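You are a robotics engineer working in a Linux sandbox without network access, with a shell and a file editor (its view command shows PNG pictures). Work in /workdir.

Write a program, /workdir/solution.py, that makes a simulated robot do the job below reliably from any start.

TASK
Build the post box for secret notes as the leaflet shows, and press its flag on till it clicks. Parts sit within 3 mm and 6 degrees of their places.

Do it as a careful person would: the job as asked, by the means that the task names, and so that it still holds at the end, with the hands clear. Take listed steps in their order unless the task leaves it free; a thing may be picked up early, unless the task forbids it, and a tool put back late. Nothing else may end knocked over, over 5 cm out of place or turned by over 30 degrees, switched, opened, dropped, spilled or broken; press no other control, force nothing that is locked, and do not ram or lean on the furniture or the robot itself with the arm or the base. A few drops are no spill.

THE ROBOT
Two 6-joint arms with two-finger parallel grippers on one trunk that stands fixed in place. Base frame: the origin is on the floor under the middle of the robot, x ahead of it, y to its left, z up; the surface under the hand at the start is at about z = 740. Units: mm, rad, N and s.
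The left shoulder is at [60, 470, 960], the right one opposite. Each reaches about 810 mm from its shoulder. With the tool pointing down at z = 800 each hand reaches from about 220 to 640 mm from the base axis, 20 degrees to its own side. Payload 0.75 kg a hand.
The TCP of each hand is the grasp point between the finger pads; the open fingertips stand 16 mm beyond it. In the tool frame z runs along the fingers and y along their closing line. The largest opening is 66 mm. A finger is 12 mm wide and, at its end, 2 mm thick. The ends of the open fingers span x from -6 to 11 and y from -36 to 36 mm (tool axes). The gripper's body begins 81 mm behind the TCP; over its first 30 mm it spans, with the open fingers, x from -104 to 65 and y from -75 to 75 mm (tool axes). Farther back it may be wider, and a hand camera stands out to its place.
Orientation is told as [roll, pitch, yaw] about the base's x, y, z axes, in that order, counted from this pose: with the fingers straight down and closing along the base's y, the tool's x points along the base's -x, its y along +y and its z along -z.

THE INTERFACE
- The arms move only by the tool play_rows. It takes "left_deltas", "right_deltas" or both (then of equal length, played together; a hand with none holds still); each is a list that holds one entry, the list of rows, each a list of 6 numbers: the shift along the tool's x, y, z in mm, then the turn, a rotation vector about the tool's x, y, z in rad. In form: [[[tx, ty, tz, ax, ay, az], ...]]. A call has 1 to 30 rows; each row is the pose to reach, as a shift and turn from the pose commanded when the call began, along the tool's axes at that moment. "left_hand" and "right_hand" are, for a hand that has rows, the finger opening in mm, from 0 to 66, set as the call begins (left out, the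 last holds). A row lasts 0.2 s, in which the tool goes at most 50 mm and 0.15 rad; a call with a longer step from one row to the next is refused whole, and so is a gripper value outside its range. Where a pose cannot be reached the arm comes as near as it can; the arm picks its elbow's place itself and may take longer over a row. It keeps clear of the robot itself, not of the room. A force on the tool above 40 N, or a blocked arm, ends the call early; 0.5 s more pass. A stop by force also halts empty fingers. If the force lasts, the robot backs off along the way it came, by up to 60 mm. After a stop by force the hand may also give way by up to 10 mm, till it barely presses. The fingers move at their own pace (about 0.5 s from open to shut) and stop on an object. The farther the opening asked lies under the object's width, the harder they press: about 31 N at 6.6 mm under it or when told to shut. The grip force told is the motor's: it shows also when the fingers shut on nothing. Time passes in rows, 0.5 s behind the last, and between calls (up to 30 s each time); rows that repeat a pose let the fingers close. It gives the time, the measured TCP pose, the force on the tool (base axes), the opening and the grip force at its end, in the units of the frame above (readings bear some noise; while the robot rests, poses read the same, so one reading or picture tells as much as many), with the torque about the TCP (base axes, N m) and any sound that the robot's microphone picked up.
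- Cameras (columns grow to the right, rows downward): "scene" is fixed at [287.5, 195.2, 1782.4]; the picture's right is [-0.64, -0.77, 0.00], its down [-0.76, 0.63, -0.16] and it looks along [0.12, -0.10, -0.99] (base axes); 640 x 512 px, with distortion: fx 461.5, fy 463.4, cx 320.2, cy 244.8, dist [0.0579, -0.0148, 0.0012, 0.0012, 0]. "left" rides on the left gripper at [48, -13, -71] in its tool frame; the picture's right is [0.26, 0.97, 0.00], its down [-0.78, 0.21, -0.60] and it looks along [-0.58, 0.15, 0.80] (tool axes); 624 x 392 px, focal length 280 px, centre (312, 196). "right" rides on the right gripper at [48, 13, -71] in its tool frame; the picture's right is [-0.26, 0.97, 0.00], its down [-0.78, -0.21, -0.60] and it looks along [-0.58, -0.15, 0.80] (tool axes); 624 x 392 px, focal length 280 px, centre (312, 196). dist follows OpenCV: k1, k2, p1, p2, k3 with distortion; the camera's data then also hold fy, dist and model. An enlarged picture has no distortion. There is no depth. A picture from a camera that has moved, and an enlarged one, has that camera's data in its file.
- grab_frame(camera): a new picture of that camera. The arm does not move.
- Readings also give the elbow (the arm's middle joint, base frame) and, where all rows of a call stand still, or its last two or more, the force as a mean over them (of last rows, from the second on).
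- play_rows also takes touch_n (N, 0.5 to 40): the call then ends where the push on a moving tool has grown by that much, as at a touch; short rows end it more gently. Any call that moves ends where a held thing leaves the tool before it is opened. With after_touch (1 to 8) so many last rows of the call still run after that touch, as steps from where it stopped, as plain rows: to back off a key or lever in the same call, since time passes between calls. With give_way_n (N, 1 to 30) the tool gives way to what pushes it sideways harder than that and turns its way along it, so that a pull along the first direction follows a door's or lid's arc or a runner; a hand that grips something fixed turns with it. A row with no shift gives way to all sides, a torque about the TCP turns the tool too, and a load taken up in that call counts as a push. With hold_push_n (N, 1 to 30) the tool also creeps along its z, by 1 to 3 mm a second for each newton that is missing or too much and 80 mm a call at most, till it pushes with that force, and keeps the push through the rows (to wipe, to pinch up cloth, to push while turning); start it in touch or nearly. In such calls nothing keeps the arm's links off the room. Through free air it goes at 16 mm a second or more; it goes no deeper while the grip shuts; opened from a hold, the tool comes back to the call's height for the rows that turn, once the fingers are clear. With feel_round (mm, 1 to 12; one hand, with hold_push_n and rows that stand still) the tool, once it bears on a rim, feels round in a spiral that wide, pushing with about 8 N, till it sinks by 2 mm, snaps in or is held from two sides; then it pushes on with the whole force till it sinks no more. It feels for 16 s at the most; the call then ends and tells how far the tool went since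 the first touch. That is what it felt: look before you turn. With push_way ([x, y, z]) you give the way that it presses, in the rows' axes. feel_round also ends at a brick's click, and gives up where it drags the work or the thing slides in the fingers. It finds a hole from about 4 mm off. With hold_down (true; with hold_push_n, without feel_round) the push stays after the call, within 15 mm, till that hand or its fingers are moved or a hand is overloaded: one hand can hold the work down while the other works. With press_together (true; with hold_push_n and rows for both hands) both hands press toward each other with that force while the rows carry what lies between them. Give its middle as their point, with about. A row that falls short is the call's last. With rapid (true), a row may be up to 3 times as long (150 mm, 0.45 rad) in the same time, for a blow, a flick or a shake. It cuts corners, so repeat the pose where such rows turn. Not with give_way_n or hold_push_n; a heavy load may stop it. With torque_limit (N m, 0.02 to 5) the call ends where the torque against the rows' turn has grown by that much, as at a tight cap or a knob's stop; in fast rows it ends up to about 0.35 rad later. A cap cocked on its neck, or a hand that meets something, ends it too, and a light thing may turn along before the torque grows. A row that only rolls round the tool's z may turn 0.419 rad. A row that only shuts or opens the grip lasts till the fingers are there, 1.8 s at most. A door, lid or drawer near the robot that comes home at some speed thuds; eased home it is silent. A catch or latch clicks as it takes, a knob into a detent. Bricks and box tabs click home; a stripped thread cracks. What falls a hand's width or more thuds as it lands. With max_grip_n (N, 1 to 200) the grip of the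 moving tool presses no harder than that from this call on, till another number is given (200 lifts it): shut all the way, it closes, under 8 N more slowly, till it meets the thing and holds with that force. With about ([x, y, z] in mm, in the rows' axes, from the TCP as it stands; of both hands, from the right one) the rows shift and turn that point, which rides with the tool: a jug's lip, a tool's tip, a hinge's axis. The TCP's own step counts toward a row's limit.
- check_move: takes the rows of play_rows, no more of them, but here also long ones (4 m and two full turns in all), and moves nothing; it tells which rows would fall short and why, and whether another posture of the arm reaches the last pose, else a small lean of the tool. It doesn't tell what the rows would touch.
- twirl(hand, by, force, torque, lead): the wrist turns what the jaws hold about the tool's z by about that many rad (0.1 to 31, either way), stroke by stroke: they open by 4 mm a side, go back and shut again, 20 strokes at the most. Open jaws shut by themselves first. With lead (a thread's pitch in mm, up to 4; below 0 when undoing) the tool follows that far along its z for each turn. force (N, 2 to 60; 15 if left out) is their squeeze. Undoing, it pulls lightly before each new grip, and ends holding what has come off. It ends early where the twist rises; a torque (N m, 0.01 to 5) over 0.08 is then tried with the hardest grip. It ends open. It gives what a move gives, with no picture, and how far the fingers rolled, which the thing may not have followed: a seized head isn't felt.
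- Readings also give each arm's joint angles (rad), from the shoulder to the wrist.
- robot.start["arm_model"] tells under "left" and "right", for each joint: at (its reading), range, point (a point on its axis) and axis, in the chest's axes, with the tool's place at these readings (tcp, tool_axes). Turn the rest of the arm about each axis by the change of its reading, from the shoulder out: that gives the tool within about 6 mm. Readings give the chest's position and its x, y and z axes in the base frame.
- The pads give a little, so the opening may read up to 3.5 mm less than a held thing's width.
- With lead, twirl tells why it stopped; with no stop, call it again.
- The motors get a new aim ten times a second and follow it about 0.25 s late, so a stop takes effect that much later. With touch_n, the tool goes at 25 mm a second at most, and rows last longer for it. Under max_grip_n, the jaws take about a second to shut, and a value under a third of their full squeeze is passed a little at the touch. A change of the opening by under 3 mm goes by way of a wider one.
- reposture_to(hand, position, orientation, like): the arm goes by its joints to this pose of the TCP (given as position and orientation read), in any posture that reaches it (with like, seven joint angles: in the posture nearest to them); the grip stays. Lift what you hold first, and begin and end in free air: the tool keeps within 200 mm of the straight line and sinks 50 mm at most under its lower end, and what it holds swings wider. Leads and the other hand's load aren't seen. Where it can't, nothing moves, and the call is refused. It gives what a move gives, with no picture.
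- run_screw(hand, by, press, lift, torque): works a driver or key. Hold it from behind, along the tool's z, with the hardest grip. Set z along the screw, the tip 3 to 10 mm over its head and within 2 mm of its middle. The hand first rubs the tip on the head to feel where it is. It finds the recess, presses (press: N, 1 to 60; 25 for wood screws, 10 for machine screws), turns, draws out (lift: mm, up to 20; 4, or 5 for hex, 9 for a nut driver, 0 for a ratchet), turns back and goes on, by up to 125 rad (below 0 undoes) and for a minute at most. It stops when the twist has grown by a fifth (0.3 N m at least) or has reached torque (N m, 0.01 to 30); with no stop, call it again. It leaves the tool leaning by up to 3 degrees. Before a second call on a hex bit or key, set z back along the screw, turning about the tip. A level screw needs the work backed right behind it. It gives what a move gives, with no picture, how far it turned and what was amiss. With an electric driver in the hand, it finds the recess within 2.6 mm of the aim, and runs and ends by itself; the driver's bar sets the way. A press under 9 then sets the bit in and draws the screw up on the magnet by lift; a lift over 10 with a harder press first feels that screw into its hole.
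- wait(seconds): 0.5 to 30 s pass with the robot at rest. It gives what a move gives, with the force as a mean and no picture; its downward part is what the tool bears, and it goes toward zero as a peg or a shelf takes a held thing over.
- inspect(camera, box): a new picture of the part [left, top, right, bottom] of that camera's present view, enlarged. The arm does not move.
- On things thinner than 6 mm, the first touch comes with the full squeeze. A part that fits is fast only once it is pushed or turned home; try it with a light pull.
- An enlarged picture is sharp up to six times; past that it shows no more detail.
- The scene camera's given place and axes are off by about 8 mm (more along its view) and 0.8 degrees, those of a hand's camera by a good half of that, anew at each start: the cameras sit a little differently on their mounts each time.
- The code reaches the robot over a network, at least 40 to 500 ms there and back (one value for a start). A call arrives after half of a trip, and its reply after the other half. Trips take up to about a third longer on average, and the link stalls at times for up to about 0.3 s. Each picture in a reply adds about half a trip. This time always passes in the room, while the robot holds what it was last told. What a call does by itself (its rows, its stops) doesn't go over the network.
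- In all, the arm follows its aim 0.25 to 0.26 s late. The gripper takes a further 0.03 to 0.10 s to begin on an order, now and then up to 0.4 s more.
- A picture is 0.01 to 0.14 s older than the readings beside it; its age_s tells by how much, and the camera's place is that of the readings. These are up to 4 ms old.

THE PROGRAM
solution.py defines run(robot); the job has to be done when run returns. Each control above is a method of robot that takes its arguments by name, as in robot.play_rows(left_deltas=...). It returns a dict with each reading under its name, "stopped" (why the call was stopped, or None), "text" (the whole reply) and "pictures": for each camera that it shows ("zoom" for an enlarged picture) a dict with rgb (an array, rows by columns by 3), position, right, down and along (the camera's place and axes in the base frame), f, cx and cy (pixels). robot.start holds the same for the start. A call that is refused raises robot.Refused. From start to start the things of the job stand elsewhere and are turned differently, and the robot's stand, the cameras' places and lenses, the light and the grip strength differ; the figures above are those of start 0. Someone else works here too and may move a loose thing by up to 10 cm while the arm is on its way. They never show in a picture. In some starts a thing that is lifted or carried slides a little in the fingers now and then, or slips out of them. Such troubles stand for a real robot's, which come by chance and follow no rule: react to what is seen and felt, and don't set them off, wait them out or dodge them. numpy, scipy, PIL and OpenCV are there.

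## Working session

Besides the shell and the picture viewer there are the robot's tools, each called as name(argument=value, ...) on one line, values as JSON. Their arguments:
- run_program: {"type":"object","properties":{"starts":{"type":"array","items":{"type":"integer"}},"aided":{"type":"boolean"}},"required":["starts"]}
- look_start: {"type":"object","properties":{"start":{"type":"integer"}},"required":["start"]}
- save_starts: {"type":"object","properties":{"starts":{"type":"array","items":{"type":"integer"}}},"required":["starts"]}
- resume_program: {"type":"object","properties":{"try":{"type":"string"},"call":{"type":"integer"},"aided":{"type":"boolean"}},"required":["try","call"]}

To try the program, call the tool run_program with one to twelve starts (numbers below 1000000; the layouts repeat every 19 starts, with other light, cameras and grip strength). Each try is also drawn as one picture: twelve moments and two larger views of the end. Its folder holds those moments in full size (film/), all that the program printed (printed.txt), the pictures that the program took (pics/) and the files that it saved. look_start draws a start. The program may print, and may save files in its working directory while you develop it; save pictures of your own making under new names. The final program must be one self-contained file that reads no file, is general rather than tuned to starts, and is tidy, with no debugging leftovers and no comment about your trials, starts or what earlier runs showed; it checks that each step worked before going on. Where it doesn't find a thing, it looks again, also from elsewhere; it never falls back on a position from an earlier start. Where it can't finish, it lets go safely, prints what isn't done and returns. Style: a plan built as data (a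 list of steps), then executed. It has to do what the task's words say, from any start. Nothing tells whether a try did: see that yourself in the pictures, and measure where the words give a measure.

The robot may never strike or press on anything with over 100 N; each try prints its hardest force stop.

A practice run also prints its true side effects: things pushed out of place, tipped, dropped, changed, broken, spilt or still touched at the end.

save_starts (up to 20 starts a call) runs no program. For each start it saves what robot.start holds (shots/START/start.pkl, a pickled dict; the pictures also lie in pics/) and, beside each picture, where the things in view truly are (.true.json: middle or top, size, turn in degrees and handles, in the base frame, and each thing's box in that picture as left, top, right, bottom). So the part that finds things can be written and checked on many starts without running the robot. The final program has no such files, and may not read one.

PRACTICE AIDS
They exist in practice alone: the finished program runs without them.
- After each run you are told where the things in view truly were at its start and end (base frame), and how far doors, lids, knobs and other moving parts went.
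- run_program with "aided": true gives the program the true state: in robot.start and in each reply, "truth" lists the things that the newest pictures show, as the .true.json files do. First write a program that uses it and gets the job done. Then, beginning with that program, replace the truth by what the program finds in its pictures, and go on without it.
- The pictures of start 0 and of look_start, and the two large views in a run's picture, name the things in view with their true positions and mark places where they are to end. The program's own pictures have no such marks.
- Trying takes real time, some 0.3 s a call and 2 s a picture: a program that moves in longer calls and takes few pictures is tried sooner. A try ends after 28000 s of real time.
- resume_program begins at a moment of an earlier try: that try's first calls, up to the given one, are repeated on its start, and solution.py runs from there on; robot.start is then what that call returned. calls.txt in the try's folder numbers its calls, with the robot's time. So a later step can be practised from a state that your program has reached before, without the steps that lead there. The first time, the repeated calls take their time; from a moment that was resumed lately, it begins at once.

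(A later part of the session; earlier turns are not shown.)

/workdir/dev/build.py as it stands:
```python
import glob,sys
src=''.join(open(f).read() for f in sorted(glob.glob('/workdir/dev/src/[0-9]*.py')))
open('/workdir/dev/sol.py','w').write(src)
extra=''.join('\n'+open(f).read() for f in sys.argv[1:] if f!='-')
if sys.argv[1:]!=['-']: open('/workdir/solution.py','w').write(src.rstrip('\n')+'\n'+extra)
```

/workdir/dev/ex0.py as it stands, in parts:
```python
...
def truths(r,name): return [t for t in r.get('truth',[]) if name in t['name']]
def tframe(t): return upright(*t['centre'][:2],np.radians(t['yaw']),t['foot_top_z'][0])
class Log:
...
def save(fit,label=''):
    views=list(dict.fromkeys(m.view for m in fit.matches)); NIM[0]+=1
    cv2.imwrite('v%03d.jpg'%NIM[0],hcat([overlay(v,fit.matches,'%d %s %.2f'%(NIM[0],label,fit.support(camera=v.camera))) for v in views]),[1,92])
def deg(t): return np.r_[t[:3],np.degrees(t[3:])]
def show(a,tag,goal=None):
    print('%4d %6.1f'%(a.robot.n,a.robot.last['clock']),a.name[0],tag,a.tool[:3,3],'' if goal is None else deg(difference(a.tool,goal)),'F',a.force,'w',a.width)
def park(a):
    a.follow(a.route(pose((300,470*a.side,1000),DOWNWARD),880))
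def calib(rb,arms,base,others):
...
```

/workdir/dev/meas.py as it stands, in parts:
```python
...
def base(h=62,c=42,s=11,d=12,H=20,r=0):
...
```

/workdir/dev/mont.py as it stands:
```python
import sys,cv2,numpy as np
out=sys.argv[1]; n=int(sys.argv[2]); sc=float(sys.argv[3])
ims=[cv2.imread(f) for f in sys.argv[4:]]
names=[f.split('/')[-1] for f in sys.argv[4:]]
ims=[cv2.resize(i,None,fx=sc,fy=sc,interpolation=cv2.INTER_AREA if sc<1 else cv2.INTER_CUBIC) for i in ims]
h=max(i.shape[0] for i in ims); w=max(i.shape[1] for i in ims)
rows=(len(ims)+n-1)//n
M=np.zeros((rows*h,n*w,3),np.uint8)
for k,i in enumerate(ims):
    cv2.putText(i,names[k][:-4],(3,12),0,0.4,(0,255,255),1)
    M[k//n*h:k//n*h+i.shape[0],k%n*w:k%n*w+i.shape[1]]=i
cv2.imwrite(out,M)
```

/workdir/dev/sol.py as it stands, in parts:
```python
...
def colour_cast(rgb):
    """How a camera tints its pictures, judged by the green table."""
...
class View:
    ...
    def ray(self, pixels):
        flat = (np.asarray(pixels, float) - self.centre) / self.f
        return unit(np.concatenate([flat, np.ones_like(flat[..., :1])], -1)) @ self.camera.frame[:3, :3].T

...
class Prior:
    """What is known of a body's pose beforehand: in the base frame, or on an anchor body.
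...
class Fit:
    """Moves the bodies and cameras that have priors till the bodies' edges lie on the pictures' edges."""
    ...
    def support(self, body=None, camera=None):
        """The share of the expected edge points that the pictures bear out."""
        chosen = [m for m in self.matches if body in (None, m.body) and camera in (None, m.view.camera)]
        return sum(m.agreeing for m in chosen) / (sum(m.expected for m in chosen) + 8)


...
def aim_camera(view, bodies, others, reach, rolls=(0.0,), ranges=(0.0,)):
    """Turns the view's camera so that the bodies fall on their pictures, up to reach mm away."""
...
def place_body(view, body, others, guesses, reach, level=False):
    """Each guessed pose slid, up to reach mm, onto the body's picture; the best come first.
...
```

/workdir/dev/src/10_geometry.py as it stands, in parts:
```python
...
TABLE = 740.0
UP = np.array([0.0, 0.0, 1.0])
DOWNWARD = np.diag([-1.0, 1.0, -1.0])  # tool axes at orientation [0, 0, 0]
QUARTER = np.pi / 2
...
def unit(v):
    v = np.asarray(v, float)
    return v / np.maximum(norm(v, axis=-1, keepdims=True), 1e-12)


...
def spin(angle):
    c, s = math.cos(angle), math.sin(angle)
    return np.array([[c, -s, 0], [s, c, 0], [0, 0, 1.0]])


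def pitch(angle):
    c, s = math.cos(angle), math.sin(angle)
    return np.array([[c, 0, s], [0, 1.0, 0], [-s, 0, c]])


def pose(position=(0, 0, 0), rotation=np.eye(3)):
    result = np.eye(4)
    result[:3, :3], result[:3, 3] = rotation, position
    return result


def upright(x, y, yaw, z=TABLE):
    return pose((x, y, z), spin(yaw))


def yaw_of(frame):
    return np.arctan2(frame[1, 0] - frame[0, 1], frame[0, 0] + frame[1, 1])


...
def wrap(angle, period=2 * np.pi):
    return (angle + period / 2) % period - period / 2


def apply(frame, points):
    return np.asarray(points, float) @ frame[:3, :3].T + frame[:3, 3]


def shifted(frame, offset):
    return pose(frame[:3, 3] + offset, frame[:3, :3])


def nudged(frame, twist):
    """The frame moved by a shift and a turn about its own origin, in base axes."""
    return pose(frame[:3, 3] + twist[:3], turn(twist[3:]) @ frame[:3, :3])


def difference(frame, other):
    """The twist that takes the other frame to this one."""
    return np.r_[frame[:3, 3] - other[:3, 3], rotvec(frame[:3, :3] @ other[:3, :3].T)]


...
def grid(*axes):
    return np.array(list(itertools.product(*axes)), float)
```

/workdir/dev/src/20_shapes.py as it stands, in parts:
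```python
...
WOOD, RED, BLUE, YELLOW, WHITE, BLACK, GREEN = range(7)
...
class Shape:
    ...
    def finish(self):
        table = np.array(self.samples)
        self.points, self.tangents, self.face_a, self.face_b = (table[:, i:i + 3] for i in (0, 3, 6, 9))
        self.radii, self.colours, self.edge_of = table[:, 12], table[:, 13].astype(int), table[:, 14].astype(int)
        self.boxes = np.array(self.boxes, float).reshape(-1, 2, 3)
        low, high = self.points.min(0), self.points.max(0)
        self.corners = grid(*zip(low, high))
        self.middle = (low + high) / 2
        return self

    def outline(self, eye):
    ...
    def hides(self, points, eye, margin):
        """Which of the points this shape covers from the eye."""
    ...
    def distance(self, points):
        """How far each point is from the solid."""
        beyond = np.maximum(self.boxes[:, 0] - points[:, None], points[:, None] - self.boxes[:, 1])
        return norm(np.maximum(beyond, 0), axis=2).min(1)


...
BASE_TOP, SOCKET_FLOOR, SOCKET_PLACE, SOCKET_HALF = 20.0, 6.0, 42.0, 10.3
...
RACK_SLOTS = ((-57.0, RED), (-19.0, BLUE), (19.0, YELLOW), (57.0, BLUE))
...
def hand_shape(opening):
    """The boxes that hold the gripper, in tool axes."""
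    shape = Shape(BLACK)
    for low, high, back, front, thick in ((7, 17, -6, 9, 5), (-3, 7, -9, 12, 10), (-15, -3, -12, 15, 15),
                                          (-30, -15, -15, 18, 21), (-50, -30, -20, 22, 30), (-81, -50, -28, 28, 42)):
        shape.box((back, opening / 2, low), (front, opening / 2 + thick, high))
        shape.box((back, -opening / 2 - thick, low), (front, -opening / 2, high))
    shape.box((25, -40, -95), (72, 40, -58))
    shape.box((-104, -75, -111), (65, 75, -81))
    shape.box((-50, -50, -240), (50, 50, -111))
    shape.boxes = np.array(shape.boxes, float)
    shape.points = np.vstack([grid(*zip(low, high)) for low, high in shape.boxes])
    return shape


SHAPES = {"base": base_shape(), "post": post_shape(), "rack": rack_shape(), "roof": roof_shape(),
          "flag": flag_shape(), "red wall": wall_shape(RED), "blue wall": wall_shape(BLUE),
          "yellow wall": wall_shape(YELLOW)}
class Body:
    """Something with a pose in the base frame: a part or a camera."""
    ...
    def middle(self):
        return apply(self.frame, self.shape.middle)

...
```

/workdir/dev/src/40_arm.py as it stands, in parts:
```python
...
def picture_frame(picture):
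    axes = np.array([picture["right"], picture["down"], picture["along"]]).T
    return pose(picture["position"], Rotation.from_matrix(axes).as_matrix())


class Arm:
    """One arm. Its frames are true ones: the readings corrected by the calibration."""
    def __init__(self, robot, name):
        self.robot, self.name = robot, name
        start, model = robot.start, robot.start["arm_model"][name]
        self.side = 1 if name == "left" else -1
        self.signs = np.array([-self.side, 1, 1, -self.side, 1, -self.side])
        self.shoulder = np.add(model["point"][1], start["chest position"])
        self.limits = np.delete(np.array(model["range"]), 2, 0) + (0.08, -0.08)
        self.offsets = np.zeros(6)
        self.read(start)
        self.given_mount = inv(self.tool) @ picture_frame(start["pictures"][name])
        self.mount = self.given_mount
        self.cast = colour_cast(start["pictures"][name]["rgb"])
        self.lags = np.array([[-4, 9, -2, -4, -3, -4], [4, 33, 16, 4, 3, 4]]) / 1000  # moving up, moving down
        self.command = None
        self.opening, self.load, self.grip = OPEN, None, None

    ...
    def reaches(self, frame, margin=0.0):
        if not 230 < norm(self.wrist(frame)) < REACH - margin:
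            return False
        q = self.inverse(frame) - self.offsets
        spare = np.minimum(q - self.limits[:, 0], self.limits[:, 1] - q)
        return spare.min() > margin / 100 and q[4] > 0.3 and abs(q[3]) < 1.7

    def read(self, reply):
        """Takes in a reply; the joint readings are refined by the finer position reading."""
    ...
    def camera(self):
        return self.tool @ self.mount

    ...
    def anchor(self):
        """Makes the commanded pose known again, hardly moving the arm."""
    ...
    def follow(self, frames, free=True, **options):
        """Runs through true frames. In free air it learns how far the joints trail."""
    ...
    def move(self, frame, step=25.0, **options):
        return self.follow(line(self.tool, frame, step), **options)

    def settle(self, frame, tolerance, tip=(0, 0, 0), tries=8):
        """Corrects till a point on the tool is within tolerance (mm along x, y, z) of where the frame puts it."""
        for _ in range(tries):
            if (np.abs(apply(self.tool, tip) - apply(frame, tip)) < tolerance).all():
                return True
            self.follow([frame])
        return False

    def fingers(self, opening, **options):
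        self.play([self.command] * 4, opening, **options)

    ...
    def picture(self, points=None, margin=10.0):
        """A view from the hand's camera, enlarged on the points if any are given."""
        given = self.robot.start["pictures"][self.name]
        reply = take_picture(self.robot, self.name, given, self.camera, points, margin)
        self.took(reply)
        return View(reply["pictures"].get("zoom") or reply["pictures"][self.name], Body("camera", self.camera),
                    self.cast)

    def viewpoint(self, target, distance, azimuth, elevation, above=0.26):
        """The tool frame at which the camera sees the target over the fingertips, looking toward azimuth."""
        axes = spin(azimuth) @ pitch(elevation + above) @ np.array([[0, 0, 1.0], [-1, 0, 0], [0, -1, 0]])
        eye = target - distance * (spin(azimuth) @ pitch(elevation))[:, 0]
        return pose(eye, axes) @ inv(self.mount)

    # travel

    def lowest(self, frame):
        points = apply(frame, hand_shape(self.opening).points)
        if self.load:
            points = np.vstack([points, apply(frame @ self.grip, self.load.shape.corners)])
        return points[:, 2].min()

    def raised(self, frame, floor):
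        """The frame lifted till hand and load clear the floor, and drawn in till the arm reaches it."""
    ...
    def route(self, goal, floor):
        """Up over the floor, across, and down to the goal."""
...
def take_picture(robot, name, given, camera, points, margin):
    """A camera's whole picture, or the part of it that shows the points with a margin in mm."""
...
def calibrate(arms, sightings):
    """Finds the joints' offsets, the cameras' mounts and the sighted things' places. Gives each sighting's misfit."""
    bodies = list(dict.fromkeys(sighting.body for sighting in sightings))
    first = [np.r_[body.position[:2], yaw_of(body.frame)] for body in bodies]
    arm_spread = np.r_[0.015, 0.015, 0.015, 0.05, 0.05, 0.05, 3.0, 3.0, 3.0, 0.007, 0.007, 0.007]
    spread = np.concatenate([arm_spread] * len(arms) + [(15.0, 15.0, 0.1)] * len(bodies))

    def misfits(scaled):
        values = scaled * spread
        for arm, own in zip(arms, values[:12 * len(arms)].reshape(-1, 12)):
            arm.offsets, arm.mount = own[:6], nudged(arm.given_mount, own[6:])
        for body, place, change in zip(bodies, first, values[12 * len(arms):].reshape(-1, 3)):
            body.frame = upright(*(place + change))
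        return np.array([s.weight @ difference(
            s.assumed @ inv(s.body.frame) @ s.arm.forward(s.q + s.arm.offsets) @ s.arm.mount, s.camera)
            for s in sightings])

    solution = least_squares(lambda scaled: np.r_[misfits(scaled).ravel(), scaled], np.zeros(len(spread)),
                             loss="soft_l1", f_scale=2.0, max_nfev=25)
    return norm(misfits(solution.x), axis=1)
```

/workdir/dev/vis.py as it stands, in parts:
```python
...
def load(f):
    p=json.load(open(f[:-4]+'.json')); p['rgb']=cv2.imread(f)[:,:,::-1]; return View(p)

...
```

run_program(starts=[6,3], aided=true)

```text
start 6: the program ran to its end; ended at 117 s after 48 calls; force stops 0; side effects: none; picture: runs/012_start6/film.png
truly, at the start (base frame, mm): post box base middle [423.0, 9.0, 750.0], turned 179.0 degrees; grooved post middle [280.0, 26.0, 785.0], turned -100.0 degrees; grooved post middle [384.0, 227.0, 785.0], turned -19.0 degrees; grooved post middle [504.0, 114.0, 785.0], turned -60.0 degrees; grooved post middle [349.0, 117.0, 785.0], turned 174.0 degrees; slotted wall middle [328.0, -205.0, 783.0], turned -90.0 degrees; plywood wall middle [404.0, -205.0, 783.0], turned -90.0 degrees; plywood wall middle [366.0, -205.0, 783.0], turned -90.0 degrees; plywood wall middle [442.0, -205.0, 783.0], turned -90.0 degrees; post box roof middle [488.0, 228.0, 765.0], turned 158.0 degrees; flag middle [297.0, -68.0, 769.0], turned 143.0 degrees; stick-on wax seal middle [412.0, 405.0, 787.0], turned -90.0 degrees
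truly, at the end (base frame, mm): post box base middle [423.0, 9.0, 750.0], turned 179.0 degrees; grooved post middle [280.0, 26.0, 785.0], turned -100.0 degrees; grooved post middle [384.0, 227.0, 785.0], turned -19.0 degrees; grooved post middle [504.0, 114.0, 785.0], turned -60.0 degrees; grooved post middle [349.0, 117.0, 785.0], turned 174.0 degrees; slotted wall middle [328.0, -205.0, 783.0], turned -90.0 degrees; plywood wall middle [404.0, -205.0, 783.0], turned -90.0 degrees; plywood wall middle [366.0, -205.0, 783.0], turned -90.0 degrees; plywood wall middle [442.0, -205.0, 783.0], turned -90.0 degrees; post box roof middle [488.0, 228.0, 765.0], turned 158.0 degrees; flag middle [297.0, -68.0, 769.0], turned 143.0 degrees; stick-on wax seal middle [412.0, 405.0, 787.0], turned -90.0 degrees; creased sheet right corner middle [342.0, 513.0, 751.0], turned to -16.0 degrees (shut -180.0, open 0.0); note bundle middle [395.0, -445.0, 748.0], turned -6.0 degrees; pink mailer left inner wall middle [363.0, -554.0, 741.0], turned to 0.0 degrees (shut 90.0, open 0.0); seal holder middle [443.0, 405.0, 762.0], turned -90.0 degrees
truly, parts that move: creased sheet right corner turns from -180 (shut) to 0 (open) degrees: -16 at the start, -16 to -16 on the way, -16 at the end; creased sheet front flap turns from 180 (shut) to 0 (open) degrees: 17.9 at the start, 17.9 to 17.9 on the way, 17.9 at the end; pink mailer left inner wall turns from 90 (shut) to 0 (open) degrees: 0 at the start, 0 to 0 on the way, 0 at the end; pink mailer left wall top turns from 90 (shut) to 0 (open) degrees: 0 at the start, 0 to 0 on the way, 0 at the end; pink mailer left front ear turns from 90 (shut) to 0 (open) degrees: -0 at the start, -0 to -0 on the way, -0 at the end; pink mailer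 left outer wall turns from 90 (shut) to 0 (open) degrees: -0 at the start, -0 to -0 on the way, -0 at the end

start 3: the program ran to its end; ended at 110 s after 45 calls; force stops 0; side effects: none; picture: runs/012_start3/film.png
truly, at the start (base frame, mm): post box base middle [444.0, -84.0, 750.0], turned -20.0 degrees; grooved post middle [338.0, 24.0, 785.0], turned -96.0 degrees; grooved post middle [420.0, 184.0, 785.0], turned 19.0 degrees; grooved post middle [464.0, 52.0, 785.0], turned -99.0 degrees; grooved post middle [412.0, 39.0, 785.0], turned 159.0 degrees; slotted wall middle [378.0, -255.0, 783.0], turned -90.0 degrees; plywood wall middle [454.0, -255.0, 783.0], turned -90.0 degrees; plywood wall middle [416.0, -255.0, 783.0], turned -90.0 degrees; plywood wall middle [492.0, -255.0, 783.0], turned -90.0 degrees; post box roof middle [569.0, 157.0, 765.0], turned -75.0 degrees; flag middle [286.0, -116.0, 769.0], turned 28.0 degrees; stick-on wax seal middle [462.0, 355.0, 787.0], turned -90.0 degrees; seal holder middle [493.0, 355.0, 762.0], turned -90.0 degrees; note bundle middle [445.0, -495.0, 748.0], turned -6.0 degrees
truly, at the end (base frame, mm): post box base middle [444.0, -84.0, 750.0], turned -20.0 degrees; grooved post middle [338.0, 24.0, 785.0], turned -96.0 degrees; grooved post middle [420.0, 184.0, 785.0], turned 19.0 degrees; grooved post middle [464.0, 52.0, 785.0], turned -99.0 degrees; grooved post middle [412.0, 39.0, 785.0], turned 159.0 degrees; slotted wall middle [378.0, -255.0, 783.0], turned -90.0 degrees; plywood wall middle [454.0, -255.0, 783.0], turned -90.0 degrees; plywood wall middle [416.0, -255.0, 783.0], turned -90.0 degrees; plywood wall middle [492.0, -255.0, 783.0], turned -90.0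 degrees; post box roof middle [569.0, 157.0, 765.0], turned -75.0 degrees; flag middle [286.0, -116.0, 769.0], turned 28.0 degrees; creased sheet right corner middle [392.0, 463.0, 751.0], turned to -16.0 degrees (shut -180.0, open 0.0); creased sheet front flap middle [409.0, 580.0, 750.0], turned to 17.9 degrees (shut 180.0, open 0.0); stick-on wax seal middle [462.0, 355.0, 787.0], turned -90.0 degrees; note bundle middle [445.0, -495.0, 748.0], turned -6.0 degrees; pink mailer left inner wall middle [413.0, -604.0, 741.0], turned to 0.0 degrees (shut 90.0, open 0.0)
truly, parts that move: creased sheet right corner turns from -180 (shut) to 0 (open) degrees: -16 at the start, -16 to -16 on the way, -16 at the end; creased sheet front flap turns from 180 (shut) to 0 (open) degrees: 17.9 at the start, 17.9 to 17.9 on the way, 17.9 at the end; pink mailer left inner wall turns from 90 (shut) to 0 (open) degrees: 0 at the start, 0 to 0 on the way, 0 at the end; pink mailer left wall top turns from 90 (shut) to 0 (open) degrees: 0 at the start, 0 to 0 on the way, 0 at the end; pink mailer left front ear turns from 90 (shut) to 0 (open) degrees: -0 at the start, -0 to -0 on the way, -0 at the end; pink mailer left outer wall turns from 90 (shut) to 0 (open) degrees: -0 at the start, -0 to -0 on the way, -0 at the end
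```

```bash
cd /workdir; for d in runs/012*; do echo $d; cat $d/log.txt; done
```

```text
runs/012_start3
[{'name': 'post box base', 'centre': [444.0, -84.0, 750.0], 'size': [124.0, 124.0, 20.0], 'yaw': -20.0, 'tilt': 0, 'foot_top_z': [740.0, 760.0]}]
35
   5   11.8 l view [439.51  18.2  935.81] [-4.27 -3.26 -3.35  0.16  0.42 -0.15] F [-4.2  2.8 -0.4] w 66.0
 support 0.9351851851851852 [10.74  7.49 17.75 -2.98  0.28  0.76]
 misfit [0.09]
   7   16.3 l view [373.66  19.61 982.22] [ 1.02 -0.09 -2.58  0.13  0.06 -0.05] F [ 4.  -4.4 -0.8] w 66.0
 support 0.9533898305084746 [ 2.83 -2.75 -4.33  2.09  0.57  0.21]
 misfit [1.05 1.12]
   9   20.7 l view [480.    36.71 982.27] [-0.87  0.34 -2.52  0.5   0.27  0.09] F [-5.5  3.5 -0.8] w 66.0
 support 0.8796296296296297 [-0.24 -0.65  0.32 -0.3   0.32 -0.16]
 misfit [1.1  0.92 0.89]
  11   24.4 l view [405.77  41.69 919.35] [ 1.31 -0.82 -1.92  0.13 -0.09  0.52] F [ 3.  -3.6 -0.8] w 66.0
 support 0.859504132231405 [-0.21  1.07  0.48  0.4   0.05  0.06]
 misfit [0.72 0.92 0.68 0.98]
  14   38.1 l view [344.11  -0.86 926.51] [ 4.18  1.06  5.23 -0.69 -0.41  0.79] F [-0.8  2.6 -0.2] w 66.0
 support 0.8862559241706162 [-2.38 -0.72 -0.55  0.36 -0.39  0.11]
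 misfit [0.79 0.98 0.76 0.89 1.1 ]
  16   41.7 l view [317.35 -75.93 982.45] [-1.06 -0.49 -2.35  0.05  0.12 -0.14] F [-1.3  7.  -1.1] w 66.0
 support 0.9027777777777778 [-1.29 -0.79 -0.39  0.17 -0.37  0.13]
 misfit [0.82 0.98 0.84 0.95 0.96 0.79]
  18   45.0 l view [343.5   -5.03 986.13] [-1.67  0.99  1.34  0.15 -0.2   0.16] F [ 2.  -5.2 -1.1] w 66.0
 support 0.9436619718309859 [-0.37 -1.26  0.5   0.18 -0.04 -0.07]
 misfit [0.82 0.92 0.82 0.92 0.9  0.83 0.68]
49
  22   63.5 r view [347.09 -60.69 907.  ] [ 0.85 -0.54 -0.66  0.09 -0.11 -0.35] F [-1.5 -5.5  1. ] w 66.0
 support 0.9444444444444444 [-26.62  -8.4   11.1    5.2    0.91  -0.92]
 misfit [0.78 0.93 0.83 1.05 0.72 0.81 0.7  0.89]
  24   67.1 r view [ 306.17 -122.3   991.07] [ 1.55 -1.88  1.26  0.12  0.1  -0.15] F [0.8 3.4 0.4] w 66.0
 support 0.9324894514767933 [-4.82  3.15  3.78  0.17  0.34  0.41]
 misfit [0.79 0.93 0.84 1.02 0.76 0.81 0.69 0.85 1.65]
  26   70.4 r view [ 285.1 -170.4  969.7] [-2.07  2.08  1.62  0.48 -0.03  0.39] F [ 1.1  2.9 -1.2] w 66.0
 support 0.7851239669421488 [ 1.77 -3.37  2.12 -0.07  1.46  0.51]
 misfit [0.78 0.94 0.84 1.06 0.7  0.82 0.7  1.05 1.02 2.02]
  28   75.3 r view [323.81  -8.93 921.64] [-3.13 -0.55 -4.37 -0.38  0.2   0.09] F [-1.9 -8.   0.1] w 66.0
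 support 0.8657407407407407 [-1.87  1.48 -1.1  -0.29 -0.4  -0.05]
 misfit [0.78 0.94 0.84 1.08 0.68 0.82 0.71 0.89 0.93 1.71 0.68]
  31   86.4 r view [ 454.93 -288.13  941.3 ] [ 1.7  -1.32 -0.16 -0.16 -0.53  0.92] F [-1.9  1.2  0.4] w 66.0
 support 0.8666666666666667 [ 2.2  -0.07  0.59 -0.    0.71 -0.28]
 misfit [0.77 0.95 0.84 1.11 0.65 0.83 0.71 0.49 0.76 0.99 0.51 0.87]
  33   90.4 r view [ 501.57 -175.34  943.96] [ 1.06  0.43 -0.21  0.12 -0.14  0.21] F [-5.8 -2.7 -0.2] w 66.0
 support 0.9505494505494505 [-2.24 -0.09 -0.57 -0.32 -0.09 -0.04]
 misfit [0.77 0.96 0.85 1.15 0.6  0.84 0.72 0.54 0.69 1.12 0.48 1.34 1.39]
  35   95.4 r view [ 355.   -240.69  969.47] [-0.38 -1.21  1.39  0.24 -0.39  0.05] F [ 3.9  0.8 -0.2] w 66.0
 support 0.875 [ 0.56 -0.41  0.19  0.13 -0.01 -0.16]
 misfit [0.78 0.96 0.85 1.16 0.6  0.85 0.73 0.63 0.71 1.14 0.57 0.97 1.59 0.88]
left offsets [ 2.55 -0.43  0.52 -4.28 -0.21  3.28] mount [ 6.72 -3.58 -5.   -0.38  0.2   0.09]
right offsets [ 0.3  -0.2   0.22  1.25 -4.55  2.41] mount [ 10.43   5.06 -11.7   -0.02  -0.02   0.  ]
base [453.95 -77.87 740.  ] -19.03337499003444
[[ -2.84   3.2    2.4   -0.37   1.15 -11.01]
 [  1.44  29.18  18.85   5.04   2.29   3.91]]
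fingers 66 0.8548387096774194 [ 5.69 -3.62 -5.12 -0.33  0.22 -0.02]
fingers 30 0.6290322580645161 [ 5.67 -3.28 -4.84 -0.39  0.19  0.09]
[[ -8.77   4.82   5.82  -1.89  -0.87 -12.99]
 [ -0.44  12.1   19.97   3.11   2.16   2.54]]
fingers 66 0.7258064516129032 [  9.94   4.36 -12.39  -0.12  -0.02   0.16]
fingers 30 0.6612903225806451 [ 8.55  3.4  -9.42 -0.01 -0.04 -0.01]
61.469571352005005 13.015307993 1797872782.8839033
runs/012_start6
[{'name': 'post box base', 'centre': [423.0, 9.0, 750.0], 'size': [124.0, 124.0, 20.0], 'yaw': 179.0, 'tilt': 0, 'foot_top_z': [740.0, 760.0]}]
44
   5   11.9 l view [443.97 112.22 939.3 ] [-2.77 -0.    0.46  0.01 -0.07 -0.37] F [-3.7  1.9 -0.4] w 66.1
 support 0.9537037037037037 [-3.53 -2.34  1.72  1.27  0.27 -0.54]
 misfit [0.22]
   7   14.7 l view [377.93 124.33 989.35] [ 0.95 -2.34  4.87 -0.17 -0.11 -0.07] F [ 3.9 -2.1  0. ] w 66.1
 support 0.9579439252336449 [ 0.54 -0.6   1.84  0.08  0.15 -0.01]
 misfit [0.17 0.6 ]
   9   17.7 l view [367.33 158.49 965.55] [ 2.41  0.44  2.58 -0.21 -0.38  0.25] F [ 3.4 -3.2  0. ] w 66.1
 support 0.8518518518518519 [ 0.76  0.52 -0.31  0.2   0.19  0.27]
 misfit [0.39 0.72 0.63]
  11   22.0 l view [519.2  174.08 932.11] [ 0.28  1.07 -4.56 -0.23  0.3   0.24] F [-6.3  1.4  0.7] w 66.1
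 support 0.8153153153153153 [ 0.31  1.26 -1.4  -0.02  0.01  0.01]
 misfit [0.63 0.68 0.64 0.51]
  14   33.6 l view [237.68 -46.27 933.71] [-3.8   0.87 -2.96 -0.08  0.53  0.58] F [-0.2  8.7  1.1] w 66.1
 support 0.8842592592592593 [ 2.88 -1.    3.28  0.04  0.76  0.15]
 misfit [0.7  0.62 0.89 1.38 2.72]
  16   37.7 l view [292.26  98.76 966.11] [ 1.35 -0.48  3.14 -0.55 -0.19  0.44] F [ 1.2 -3.6 -1.2] w 66.1
 support 0.8677685950413223 [ 1.03  0.57  1.16 -0.13  0.34 -0.05]
 misfit [0.8  0.54 0.85 1.5  2.62 1.2 ]
  18   40.5 l view [335.21   8.98 901.03] [ 1.8   0.38 -1.31 -0.27  0.32 -0.09] F [-0.8  5.1  1. ] w 66.1
 support 0.9537037037037037 [ 0.44 -0.38  0.72  0.1   0.39 -0.09]
 misfit [0.9  0.51 1.02 1.72 2.35 1.15 1.29]
47
  22   52.7 r view [453.  -89.7 933.5] [ 0.43  1.7  -4.83 -0.45  0.41  0.18] F [-4.3 -2.6  0. ] w 66.2
 support 0.9490740740740741 [10.21 -0.29  3.75  1.91  2.21 -2.49]
 misfit [0.9  0.53 1.02 1.73 2.34 1.16 1.29 0.27]
  26   68.1 r view [303.61 -29.35 981.59] [-2.18 -1.38 -2.37  0.03  0.67  0.09] F [-1.1 -3.5  0.1] w 66.2
 support 0.9305555555555556 [ 6.23 -2.66  1.11  0.49  0.28 -0.58]
 misfit [0.92 0.54 1.03 1.74 2.31 1.17 1.3  0.72 1.17]
  28   71.7 r view [305.08  45.86 981.84] [ 0.74 -1.23 -2.12  0.01  0.48 -0.11] F [-0.7 -8.3 -1.1] w 66.2
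 support 0.9259259259259259 [ 1.74 -0.5   2.13  0.23  0.5  -0.12]
 misfit [0.91 0.53 1.02 1.73 2.33 1.16 1.29 1.2  0.98 1.29]
  30   75.9 r view [315.72 -63.17 926.09] [-1.94  2.45  5.81  0.49 -0.44  0.51] F [ 1.4  4.2 -2.2] w 66.2
 support 0.859504132231405 [ 0.02 -1.58 -0.84  0.28  0.16  0.17]
 misfit [0.92 0.55 1.03 1.74 2.3  1.18 1.3  1.26 0.82 1.55 0.8 ]
  34   91.8 r view [ 382.11 -113.15  919.  ] [ 1.69  0.31 -1.28 -0.1  -0.44  0.39] F [-3.5 -1.7  0.4] w 66.2
 support 0.8935185185185185 [-0.6  -0.99 -1.38  0.38 -0.1   0.08]
 misfit [0.92 0.55 1.03 1.74 2.29 1.18 1.31 1.02 1.   1.85 0.73 1.16]
  36   96.3 r view [ 526.7  -152.07  930.62] [ 0.94 -1.49 -5.36 -0.93  0.23 -0.1 ] F [-7.6 -3.  -0.1] w 66.2
 support 0.8223140495867769 [-0.34 -1.64 -2.13  0.44 -0.01 -0.07]
 misfit [0.91 0.54 1.02 1.74 2.31 1.17 1.3  0.7  1.26 2.16 1.1  0.95 1.56]
  38  101.9 r view [346.89 -91.   984.6 ] [-2.48 -1.91  0.64  0.17  0.1   0.01] F [ 3.2  3.  -0.6] w 66.2
 support 0.9476190476190476 [ 0.75 -0.77  0.01  0.18  0.08  0.06]
 misfit [0.92 0.54 1.02 1.74 2.31 1.17 1.3  0.69 1.24 2.23 1.01 0.97 1.55 0.61]
left offsets [-0.28 -0.02 -0.3   1.07  0.33 -0.94] mount [ 2.44  0.74 -1.58 -0.31 -0.43 -0.04]
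right offsets [-0.83 -0.21 -0.09  2.48  0.11  1.89] mount [-1.84  0.31  3.07  0.13  0.03  0.02]
base [424.07  10.22 740.  ] 179.08591615548107
[[ -5.38   6.36   0.05  -5.01 -10.36  -8.58]
 [  1.51  26.7   23.25   1.61  -4.77   2.67]]
fingers 66 0.8709677419354839 [ 1.35  0.84 -2.08 -0.3  -0.42 -0.07]
fingers 30 0.6774193548387096 [ 1.89  0.84 -3.32 -0.29 -0.43 -0.08]
[[-3.14  0.71 13.12  0.   -3.83 -4.31]
 [ 5.02 15.39 23.84  4.78  0.    6.84]]
fingers 66 0.43548387096774194 [-2.9  -0.48  3.77  0.11  0.02  0.04]
fingers 30 0.5645161290322581 [-4.26 -1.16  5.46  0.09  0.02  0.08]
62.56652545928955 11.154774745 1797872782.6268036
```

```bash
cd /workdir; python - <<'E'
s=open('dev/src/40_arm.py').read()
s=s.replace('''        self.given_mount = inv(self.tool) @ picture_frame(start["pictures"][name])
''','''        self.given = start["pictures"][name]
        self.given_mount = inv(self.tool) @ picture_frame(self.given)
''').replace('colour_cast(start["pictures"][name]["rgb"])','colour_cast(self.given["rgb"])')
s=s.replace('''        given = self.robot.start["pictures"][self.name]
        picture = take_picture(self.robot, self.name, given,''','''        picture = take_picture(self.robot, self.name, self.given,''')
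s=s.replace("np.r_[0.015, 0.015, 0.015, 0.05, 0.05, 0.05, 3.0, 3.0, 3.0, 0.007, 0.007, 0.007]","np.r_[0.02, 0.02, 0.02, 0.05, 0.05, 0.05, 6.0, 6.0, 6.0, 0.006, 0.006, 0.006]")
s=s.replace('''    # travel
''','''    def body(self, frame=None):
        return Body("hand", self.tool if frame is None else frame, hand_shape(round(self.width)))

    # travel
''')
s+='''

def clearance(frame, opening, bodies):
    """How near a hand at this frame comes to the table and the bodies."""
    hand, back = hand_shape(opening), inv(frame)
    corners = apply(frame, hand.points)
    gaps = [corners[:, 2].min() - TABLE]
    for body in bodies:
        if hand.distance(apply(back, body.middle[None]))[0] < body.shape.radius + 30:
            gaps.append(hand.distance(apply(back @ body.frame, body.shape.sparse)).min())
            gaps.append(body.shape.distance(apply(inv(body.frame), corners)).min())
    return min(gaps)
'''
open('dev/src/40_arm.py','w').write(s)
s=open('dev/src/20_shapes.py').read()
s=s.replace('''        self.middle = (low + high) / 2
        return self
''','''        self.middle, self.radius = (low + high) / 2, norm(high - low) / 2
        self.sparse = self.points[np.unique(np.round(self.points / 7), axis=0, return_index=True)[1]]
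        return self
''')
s=s.replace('''    shape.points = np.vstack([grid(*zip(low, high)) for low, high in shape.boxes])
''','''    shape.points = shape.sparse = np.vstack([grid(*zip(low, high)) for low, high in shape.boxes])
    shape.middle, shape.radius = np.array([0, 0, -110.0]), 160.0
''')
open('dev/src/20_shapes.py','w').write(s)
E
cat > dev/ex2.py <<'E'
class State: pass
def ckpt(S,name):
    rb=S.arms[0].robot
    for a in S.arms: a.robot=None
    S.n=rb.n; pickle.dump(S.__dict__,open('ck_%s.pkl'%name,'wb')); print('CHECKPOINT',name,'call',rb.n)
    for a in S.arms: a.robot=rb
def _cls(name): return globals()[name]
import copyreg,types
sys.modules.setdefault('solmod',types.ModuleType('solmod'))
for _n,_c in list(globals().items()):
    if isinstance(_c,type) and _c.__module__==__name__: _c.__module__='solmod'; setattr(sys.modules['solmod'],_n,_c)
def restore(robot,f):
    S=State(); S.__dict__.update(pickle.load(open(f,'rb'))); rb=Log(robot); rb.n=S.n
    for a in S.arms: a.robot=rb
    for b in S.all: b.shape=SHAPES[b.kind]
    return S,rb
def setup(robot):
    S=State(); rb=Log(robot); S.arms=[Arm(rb,'left'),Arm(rb,'right')]; r=robot.start
    S.base=Body('base',tframe(truths(r,'box base')[0])); S.posts=[Body('post',tframe(t)) for t in truths(r,'grooved')]
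    red=truths(r,'slotted')[0]['centre']; S.rack=Body('rack',upright(red[0]+57,red[1],0))
    S.walls=[Body({RED:'red',BLUE:'blue',YELLOW:'yellow'}[c]+' wall',upright(red[0]+57+x,red[1],0,746)) for x,c in RACK_SLOTS]
    S.roof=Body('roof',tframe(truths(r,'roof')[0])); S.flag=Body('flag',tframe(truths(r,'flag')[0])@pose((0,-8.5,0)))
    S.all=[S.base,S.rack,S.roof,S.flag,*S.posts,*S.walls]
    for a in S.arms: a.anchor(); park(a)
    calib(rb,S.arms,S.base,S.all)
    return S,rb
def grasp_frame(h,psi,tau): return pose((0,0,h),spin(psi)@pitch(tau)@DOWNWARD)
def back(frame,d): return frame@pose((0,0,-d))
def tr(rb,name,near):
    T=truths(rb.last,name)
    if not T: return None
    t=min(T,key=lambda t:norm(np.array(t['centre'])-near)); return t['centre'],t['yaw'],t['tilt']
def pick(S,a,part,G,opening,lift=30):
    ready=back(part.frame@G,80); a.follow(a.route(ready,860),opening=66); show(a,'ready',ready)
    v=a.picture(part.corners,20); f0=part.frame
    part.frame=place_body(v,part,S.all,[part.frame],18,True)[0]
    pr=Prior(part,(10,10,.5),(.003,.003,.1) if 'wall' not in part.kind else (.003,.03,.03))
    F=Fit([v],[part],[pr],S.all,(8,6,4,3,2)); save(F,'pick'); print(' pick',F.support(),deg(difference(part.frame,f0)))
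    g=part.frame@G
    a.move(back(g,45),opening=opening); a.move(g,10); a.settle(g,(.8,.8,1.2)); show(a,'at grasp',g)
    a.fingers(0); show(a,'closed',g)
    grip=inv(a.tool)@part.frame; ideal=inv(G); t=difference(grip,ideal); print(' grip',deg(t))
    a.grip=nudged(pose(),np.r_[0,0,0,0,t[4],0])@ideal; c=apply(grip,G[:3,3]); a.grip=shifted(a.grip,c*(1,0,1)); a.load=part; a.opening=round(a.width)
    a.move(shifted(a.tool,UP*lift),10); show(a,'lifted')
def watch(S,o,a,target,keys,wanted=None,frames=()):
    best=None; obst=[b for b in S.all]+[a.body(f) for f in frames or [a.tool]]
    d=target-o.shoulder; radial=np.arctan2(d[1],d[0])
    for az,el,dist in grid(radial+np.linspace(-1.5,1.5,13),(.45,.6,.75,.9),(240,280,330)):
        g=o.viewpoint(target,dist,az,el)
        if not o.reaches(g,5): continue
        eye=(g@o.mount)[:3,3]; hid=np.zeros(len(keys),bool)
        for b in obst:
            if b is not a.load: hid|=b.shape.hides(apply(inv(b.frame),keys),apply(inv(b.frame),eye),-.5)
        sc=-hid.mean()*3-dist/300-abs(el-.7)-(0 if wanted is None else abs(abs(wrap(az-wanted,np.pi))-.4))-.1*abs(az-radial)
        if (best is None or sc>best[0]) and clearance(g,66,obst)>30: best=sc,g,az,el,dist,hid.mean()
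    print(' watch',best[2:]); o.follow(o.route(best[1],860),opening=66); show(o,'watch',best[1])
def measure(S,a,o,pts,first=False,label='m'):
    part=a.load; seated=[b for b in S.all if b.seat is not None]
    va=a.picture(pts,8); vo=o.picture(pts,10 if not first else 18); oth=S.all
    if first:
        f=va.camera.frame; aim_camera(va,[S.base,*seated],oth,7); T=f@inv(va.camera.frame); va.camera.frame=f
        d=apply(T,pts.mean(0))-pts.mean(0); ray=unit(pts.mean(0)-va.camera.position); d-=ray*d[2]/ray[2]
        for b in [S.base,*seated]: b.frame=shifted(b.frame,d)
        aim_camera(vo,[S.base,*seated],oth,12,(0,),(-.02,0,.02)); o.fix=inv(o.camera)@vo.camera.frame
    else: vo.camera.frame=o.camera@o.fix
    hand=Body('tool',a.tool); grip=Prior(part,(1.5,1.5,1.5),(.02,.02,.01),frame=part.frame)
    pri=[Prior(S.base,(3,3,2),(.005,.005,.03)),grip,Prior(vo.camera,4,.008)]+[Prior(b,.25,.008,S.base,b.seat) for b in seated]
    F=Fit([va,vo],[S.base,part,*seated],pri,oth,(10,7,5,4,3,2) if first else (7,5,3,2)); save(F,label)
    o.fix=inv(o.camera)@vo.camera.frame; old=a.grip; a.grip=inv(a.tool)@part.frame
    print(' measure',[round(F.support(b,v.camera),2) for b in (S.base,part) for v in (va,vo)],'grip change',deg(difference(a.grip,old)),'base',S.base.position,np.degrees(yaw_of(S.base.frame)).round(2))
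    return F
def post_seat(k): return pose(spin(k*QUARTER)@[-42,-42,SOCKET_FLOOR],spin(k*QUARTER))
def choose(S,a,parts,seats,h,psis,opening,maxtilt=.55):
    best=None
    for p in parts:
      for seat in seats:
        for psi in psis:
          for tau in np.arange(-.7,.71,.175):
            G=grasp_frame(h,psi,tau); T=S.base.frame@seat; cost=abs(tau+.1)
            if abs(tau)>maxtilt or (best and cost>=best[0]): continue
            if not all(a.reaches(f,3) for f in (p.frame@G,back(p.frame@G,80),T@G,shifted(T@G,UP*(85 if 'wall' in p.kind else 25)))): continue
            oth=[b for b in S.all if b is not p]
            if clearance(p.frame@G,opening,oth)>(3 if p.kind!='flag' else 1) and clearance(T@G,opening,oth)>(3 if p.kind!='flag' else 0): best=cost,p,seat,G,psi,tau
    print(' chosen',best[1].position,best[2][:3,3],best[4:]); return best[1:4]
E
cat > dev/ex3.py <<'E'
def run(robot):
    sys.stdout=open('log.txt','w',buffering=1)
    S,rb=setup(robot); ckpt(S,'cal')
    a,o=S.arms
    p,seat,G=choose(S,a,S.posts,[post_seat(k) for k in range(4)],62,np.arange(4)*QUARTER,34)
    pick(S,a,p,G,34); S.seat=seat
    hover=lambda dz,dx=0,dy=0: S.base.frame@seat@pose((dx,dy,14+dz))@inv(a.grip)
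    a.follow(a.route(hover(8),850)); a.settle(hover(8),2); show(a,'hover',hover(8))
    keys=apply(S.base.frame@seat,grid((-14,14),(-14,14),(15,)))
    watch(S,o,a,keys.mean(0)+UP*25,keys)
    pts=lambda: np.vstack([apply(S.base.frame@seat,grid((-22,22),(-22,22),(14,))),apply(p.frame,grid((-10,10),(-10,10),(0,60)))])
    measure(S,a,o,pts(),True)
    for i in range(3):
        a.settle(hover(2),(.4,.4,1),a.grip[:3,3]); show(a,'hover',hover(2)); print('pred',deg(difference(inv(S.base.frame@seat)@p.frame,pose())))
        measure(S,a,o,pts()); print('meas',deg(difference(inv(S.base.frame@seat)@p.frame,pose())),tr(rb,'grooved',p.middle),tr(rb,'box base',p.middle))
    ckpt(S,'hover')
E
python dev/build.py dev/dbg.py dev/ex0.py dev/ex2.py dev/ex3.py
```

```text
(no output)
```

run_program(starts=[6], aided=true)

```text
start 6: the program ran to its end; ended at 163 s after 88 calls; force stops 0; side effects: wj post is still touched; picture: runs/013_start6/film.png
truly, at the start (base frame, mm): post box base middle [423.0, 9.0, 750.0], turned 179.0 degrees; grooved post middle [280.0, 26.0, 785.0], turned -100.0 degrees; grooved post middle [384.0, 227.0, 785.0], turned -19.0 degrees; grooved post middle [504.0, 114.0, 785.0], turned -60.0 degrees; grooved post middle [349.0, 117.0, 785.0], turned 174.0 degrees; slotted wall middle [328.0, -205.0, 783.0], turned -90.0 degrees; plywood wall middle [404.0, -205.0, 783.0], turned -90.0 degrees; plywood wall middle [366.0, -205.0, 783.0], turned -90.0 degrees; plywood wall middle [442.0, -205.0, 783.0], turned -90.0 degrees; post box roof middle [488.0, 228.0, 765.0], turned 158.0 degrees; flag middle [297.0, -68.0, 769.0], turned 143.0 degrees; stick-on wax seal middle [412.0, 405.0, 787.0], turned -90.0 degrees
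truly, at the end (base frame, mm): post box base middle [421.0, 11.0, 750.0], turned 179.0 degrees; grooved post middle [464.0, 51.0, 807.0], turned 177.0 degrees; grooved post middle [384.0, 227.0, 785.0], turned -19.0 degrees; grooved post middle [504.0, 114.0, 785.0], turned -60.0 degrees; grooved post middle [349.0, 117.0, 785.0], turned 174.0 degrees; slotted wall middle [328.0, -205.0, 783.0], turned -90.0 degrees; plywood wall middle [404.0, -205.0, 783.0], turned -90.0 degrees; plywood wall middle [366.0, -205.0, 783.0], turned -90.0 degrees; plywood wall middle [442.0, -205.0, 783.0], turned -90.0 degrees; post box roof middle [488.0, 228.0, 765.0], turned 158.0 degrees; flag middle [297.0, -68.0, 769.0], turned 143.0 degrees; leaflet middle [745.0, -26.0, 873.0], turned -85.0 degrees; seal holder middle [443.0, 405.0, 762.0], turned -90.0 degrees; stick-on wax seal middle [412.0, 405.0, 787.0], turned -90.0 degrees
truly, parts that move: creased sheet right corner turns from -180 (shut) to 0 (open) degrees: -16 at the start, -16 to -16 on the way, -16 at the end; creased sheet front flap turns from 180 (shut) to 0 (open) degrees: 17.9 at the start, 17.9 to 17.9 on the way, 17.9 at the end; pink mailer left inner wall turns from 90 (shut) to 0 (open) degrees: 0 at the start, 0 to 0 on the way, 0 at the end; pink mailer left wall top turns from 90 (shut) to 0 (open) degrees: 0 at the start, 0 to 0 on the way, 0 at the end; pink mailer left front ear turns from 90 (shut) to 0 (open) degrees: -0 at the start, -0 to -0 on the way, -0 at the end; pink mailer left outer wall turns from 90 (shut) to 0 (open) degrees: -0 at the start, -0 to -0 on the way, -0 at the end
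```

```bash
cd /workdir; for d in runs/013*; do echo $d; sed -n '/left offsets/,$p' $d/log.txt; ls $d; done
```

```text
runs/013_start6
left offsets [-0.3  -0.05 -0.27  1.04  0.35 -0.96] mount [ 2.19  0.97 -1.6  -0.26 -0.45 -0.02]
right offsets [-0.8  -0.25 -0.08  2.46  0.14  1.92] mount [-2.03  0.08  3.35  0.12  0.01  0.02]
base [423.78  10.4  740.  ] 179.09852292000718
CHECKPOINT cal call 40
 chosen [280.  26. 740.] [-42. -42.   6.] (np.float64(1.5707963267948966), np.float64(-0.17499999999999982))
  41  113.5 l ready [266.17  31.15 883.45] [-0.12  2.73  2.67  0.22  0.24  0.38] F [-1.1  4.4 -0.2] w 66.1
 pick 0.8068181818181818 [ 1.16  1.54 -0.04  0.29 -0.04  0.5 ]
  52  123.3 l at grasp [279.88  27.36 801.4 ] [-1.24  0.12 -0.56 -0.03  0.22  0.07] F [-0.3  1.  -1.4] w 34.0
  53  124.9 l closed [280.79  26.67 802.48] [-0.33 -0.57  0.52 -0.23  0.16  0.26] F [-0.2  0.6  0.6] w 19.3
 grip [-0.27  0.88  0.58 -0.2  -0.12  0.3 ]
  54  126.4 l lifted [280.54  26.44 830.94]  F [-0.4  0.7 -3. ] w 19.3
  57  134.1 l hover [465.93  51.28 830.85] [-0.51 -0.69  0.33  0.06  0.1  -0.  ] F [-0.3  0.2 -2.3] w 19.3
 watch (np.float64(0.15879979561171997), np.float64(0.75), np.float64(240.0), np.float64(0.0))
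  59  142.4 r watch [339.06  31.05 877.38] [ 1.07 -0.71 -2.71 -0.06  0.17 -0.39] F [ 0.  -1.3  0.7] w 66.2
 measure [0.82, 0.81, 0.71, 0.86] grip change [-1.26 -0.31 -0.55  0.17 -0.5  -0.83] base [423.9   11.86 737.82] 179.34
  69  150.6 l hover [467.49  53.3  822.5 ] [ 1.25 -0.55  0.65 -0.29 -0.42  0.1 ] F [ 4.9 -3.   7.5] w 19.3
pred [-1.71  0.84 16.66  0.29  0.42  0.1 ]
 measure [0.71, 0.83, 0.6, 0.45] grip change [-0.3   0.31  0.4  -0.16  0.79 -0.11] base [422.77  12.12 740.17] 178.81
meas [-2.78  1.08 14.02 -0.59  0.55  0.77] ([467.0, 51.0, 805.0], 178.0, 1) ([422.0, 11.0, 750.0], 178.0, 0)
  76  155.4 l hover [465.57  54.82 824.44] [ 0.2  -0.25 -0.04  0.06  0.06  0.2 ] F [ 0.4  0.5 -2. ] w 19.3
pred [-0.15  0.18 15.96 -0.06 -0.06  0.2 ]
 measure [0.77, 0.83, 0.75, 0.81] grip change [-0.12  0.01 -0.29 -0.11 -0.71  0.22] base [422.41  12.18 740.27] 178.73
meas [-0.49  0.28 16.22  0.52  0.02  0.08] ([465.0, 52.0, 807.0], 178.0, 1) ([421.0, 11.0, 750.0], 179.0, 0)
  86  162.8 l hover [464.68  53.44 824.74] [-0.43 -1.11  0.5  -0.    0.04 -0.3 ] F [ 2.2 -1.1 -1.6] w 19.3
pred [ 0.45  1.12 16.51  0.   -0.04 -0.3 ]
 measure [0.79, 0.8, 0.61, 0.9] grip change [-0.03 -0.21 -0.32  0.11 -0.24  0.29] base [422.7   11.88 740.63] 178.78
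meas [ 0.91  0.88 16.51  0.15 -0.14 -0.66] ([464.0, 51.0, 807.0], 177.0, 0) ([421.0, 11.0, 750.0], 179.0, 0)
CHECKPOINT hover call 88
calls.txt
ck_cal.pkl
ck_hover.pkl
film
film.png
log.txt
pics
printed.txt
solution.py
v001.jpg
v002.jpg
v003.jpg
v004.jpg
v005.jpg
v006.jpg
v007.jpg
v008.jpg
v009.jpg
v010.jpg
v011.jpg
v012.jpg
v013.jpg
v014.jpg
v015.jpg
v016.jpg
v017.jpg
v018.jpg
v019.jpg
```

```bash
cd /workdir; python dev/mont.py dev/a.png 1 1 runs/013_start6/v015.jpg runs/013_start6/v016.jpg runs/013_start6/v019.jpg
```

```text
(no output)
```

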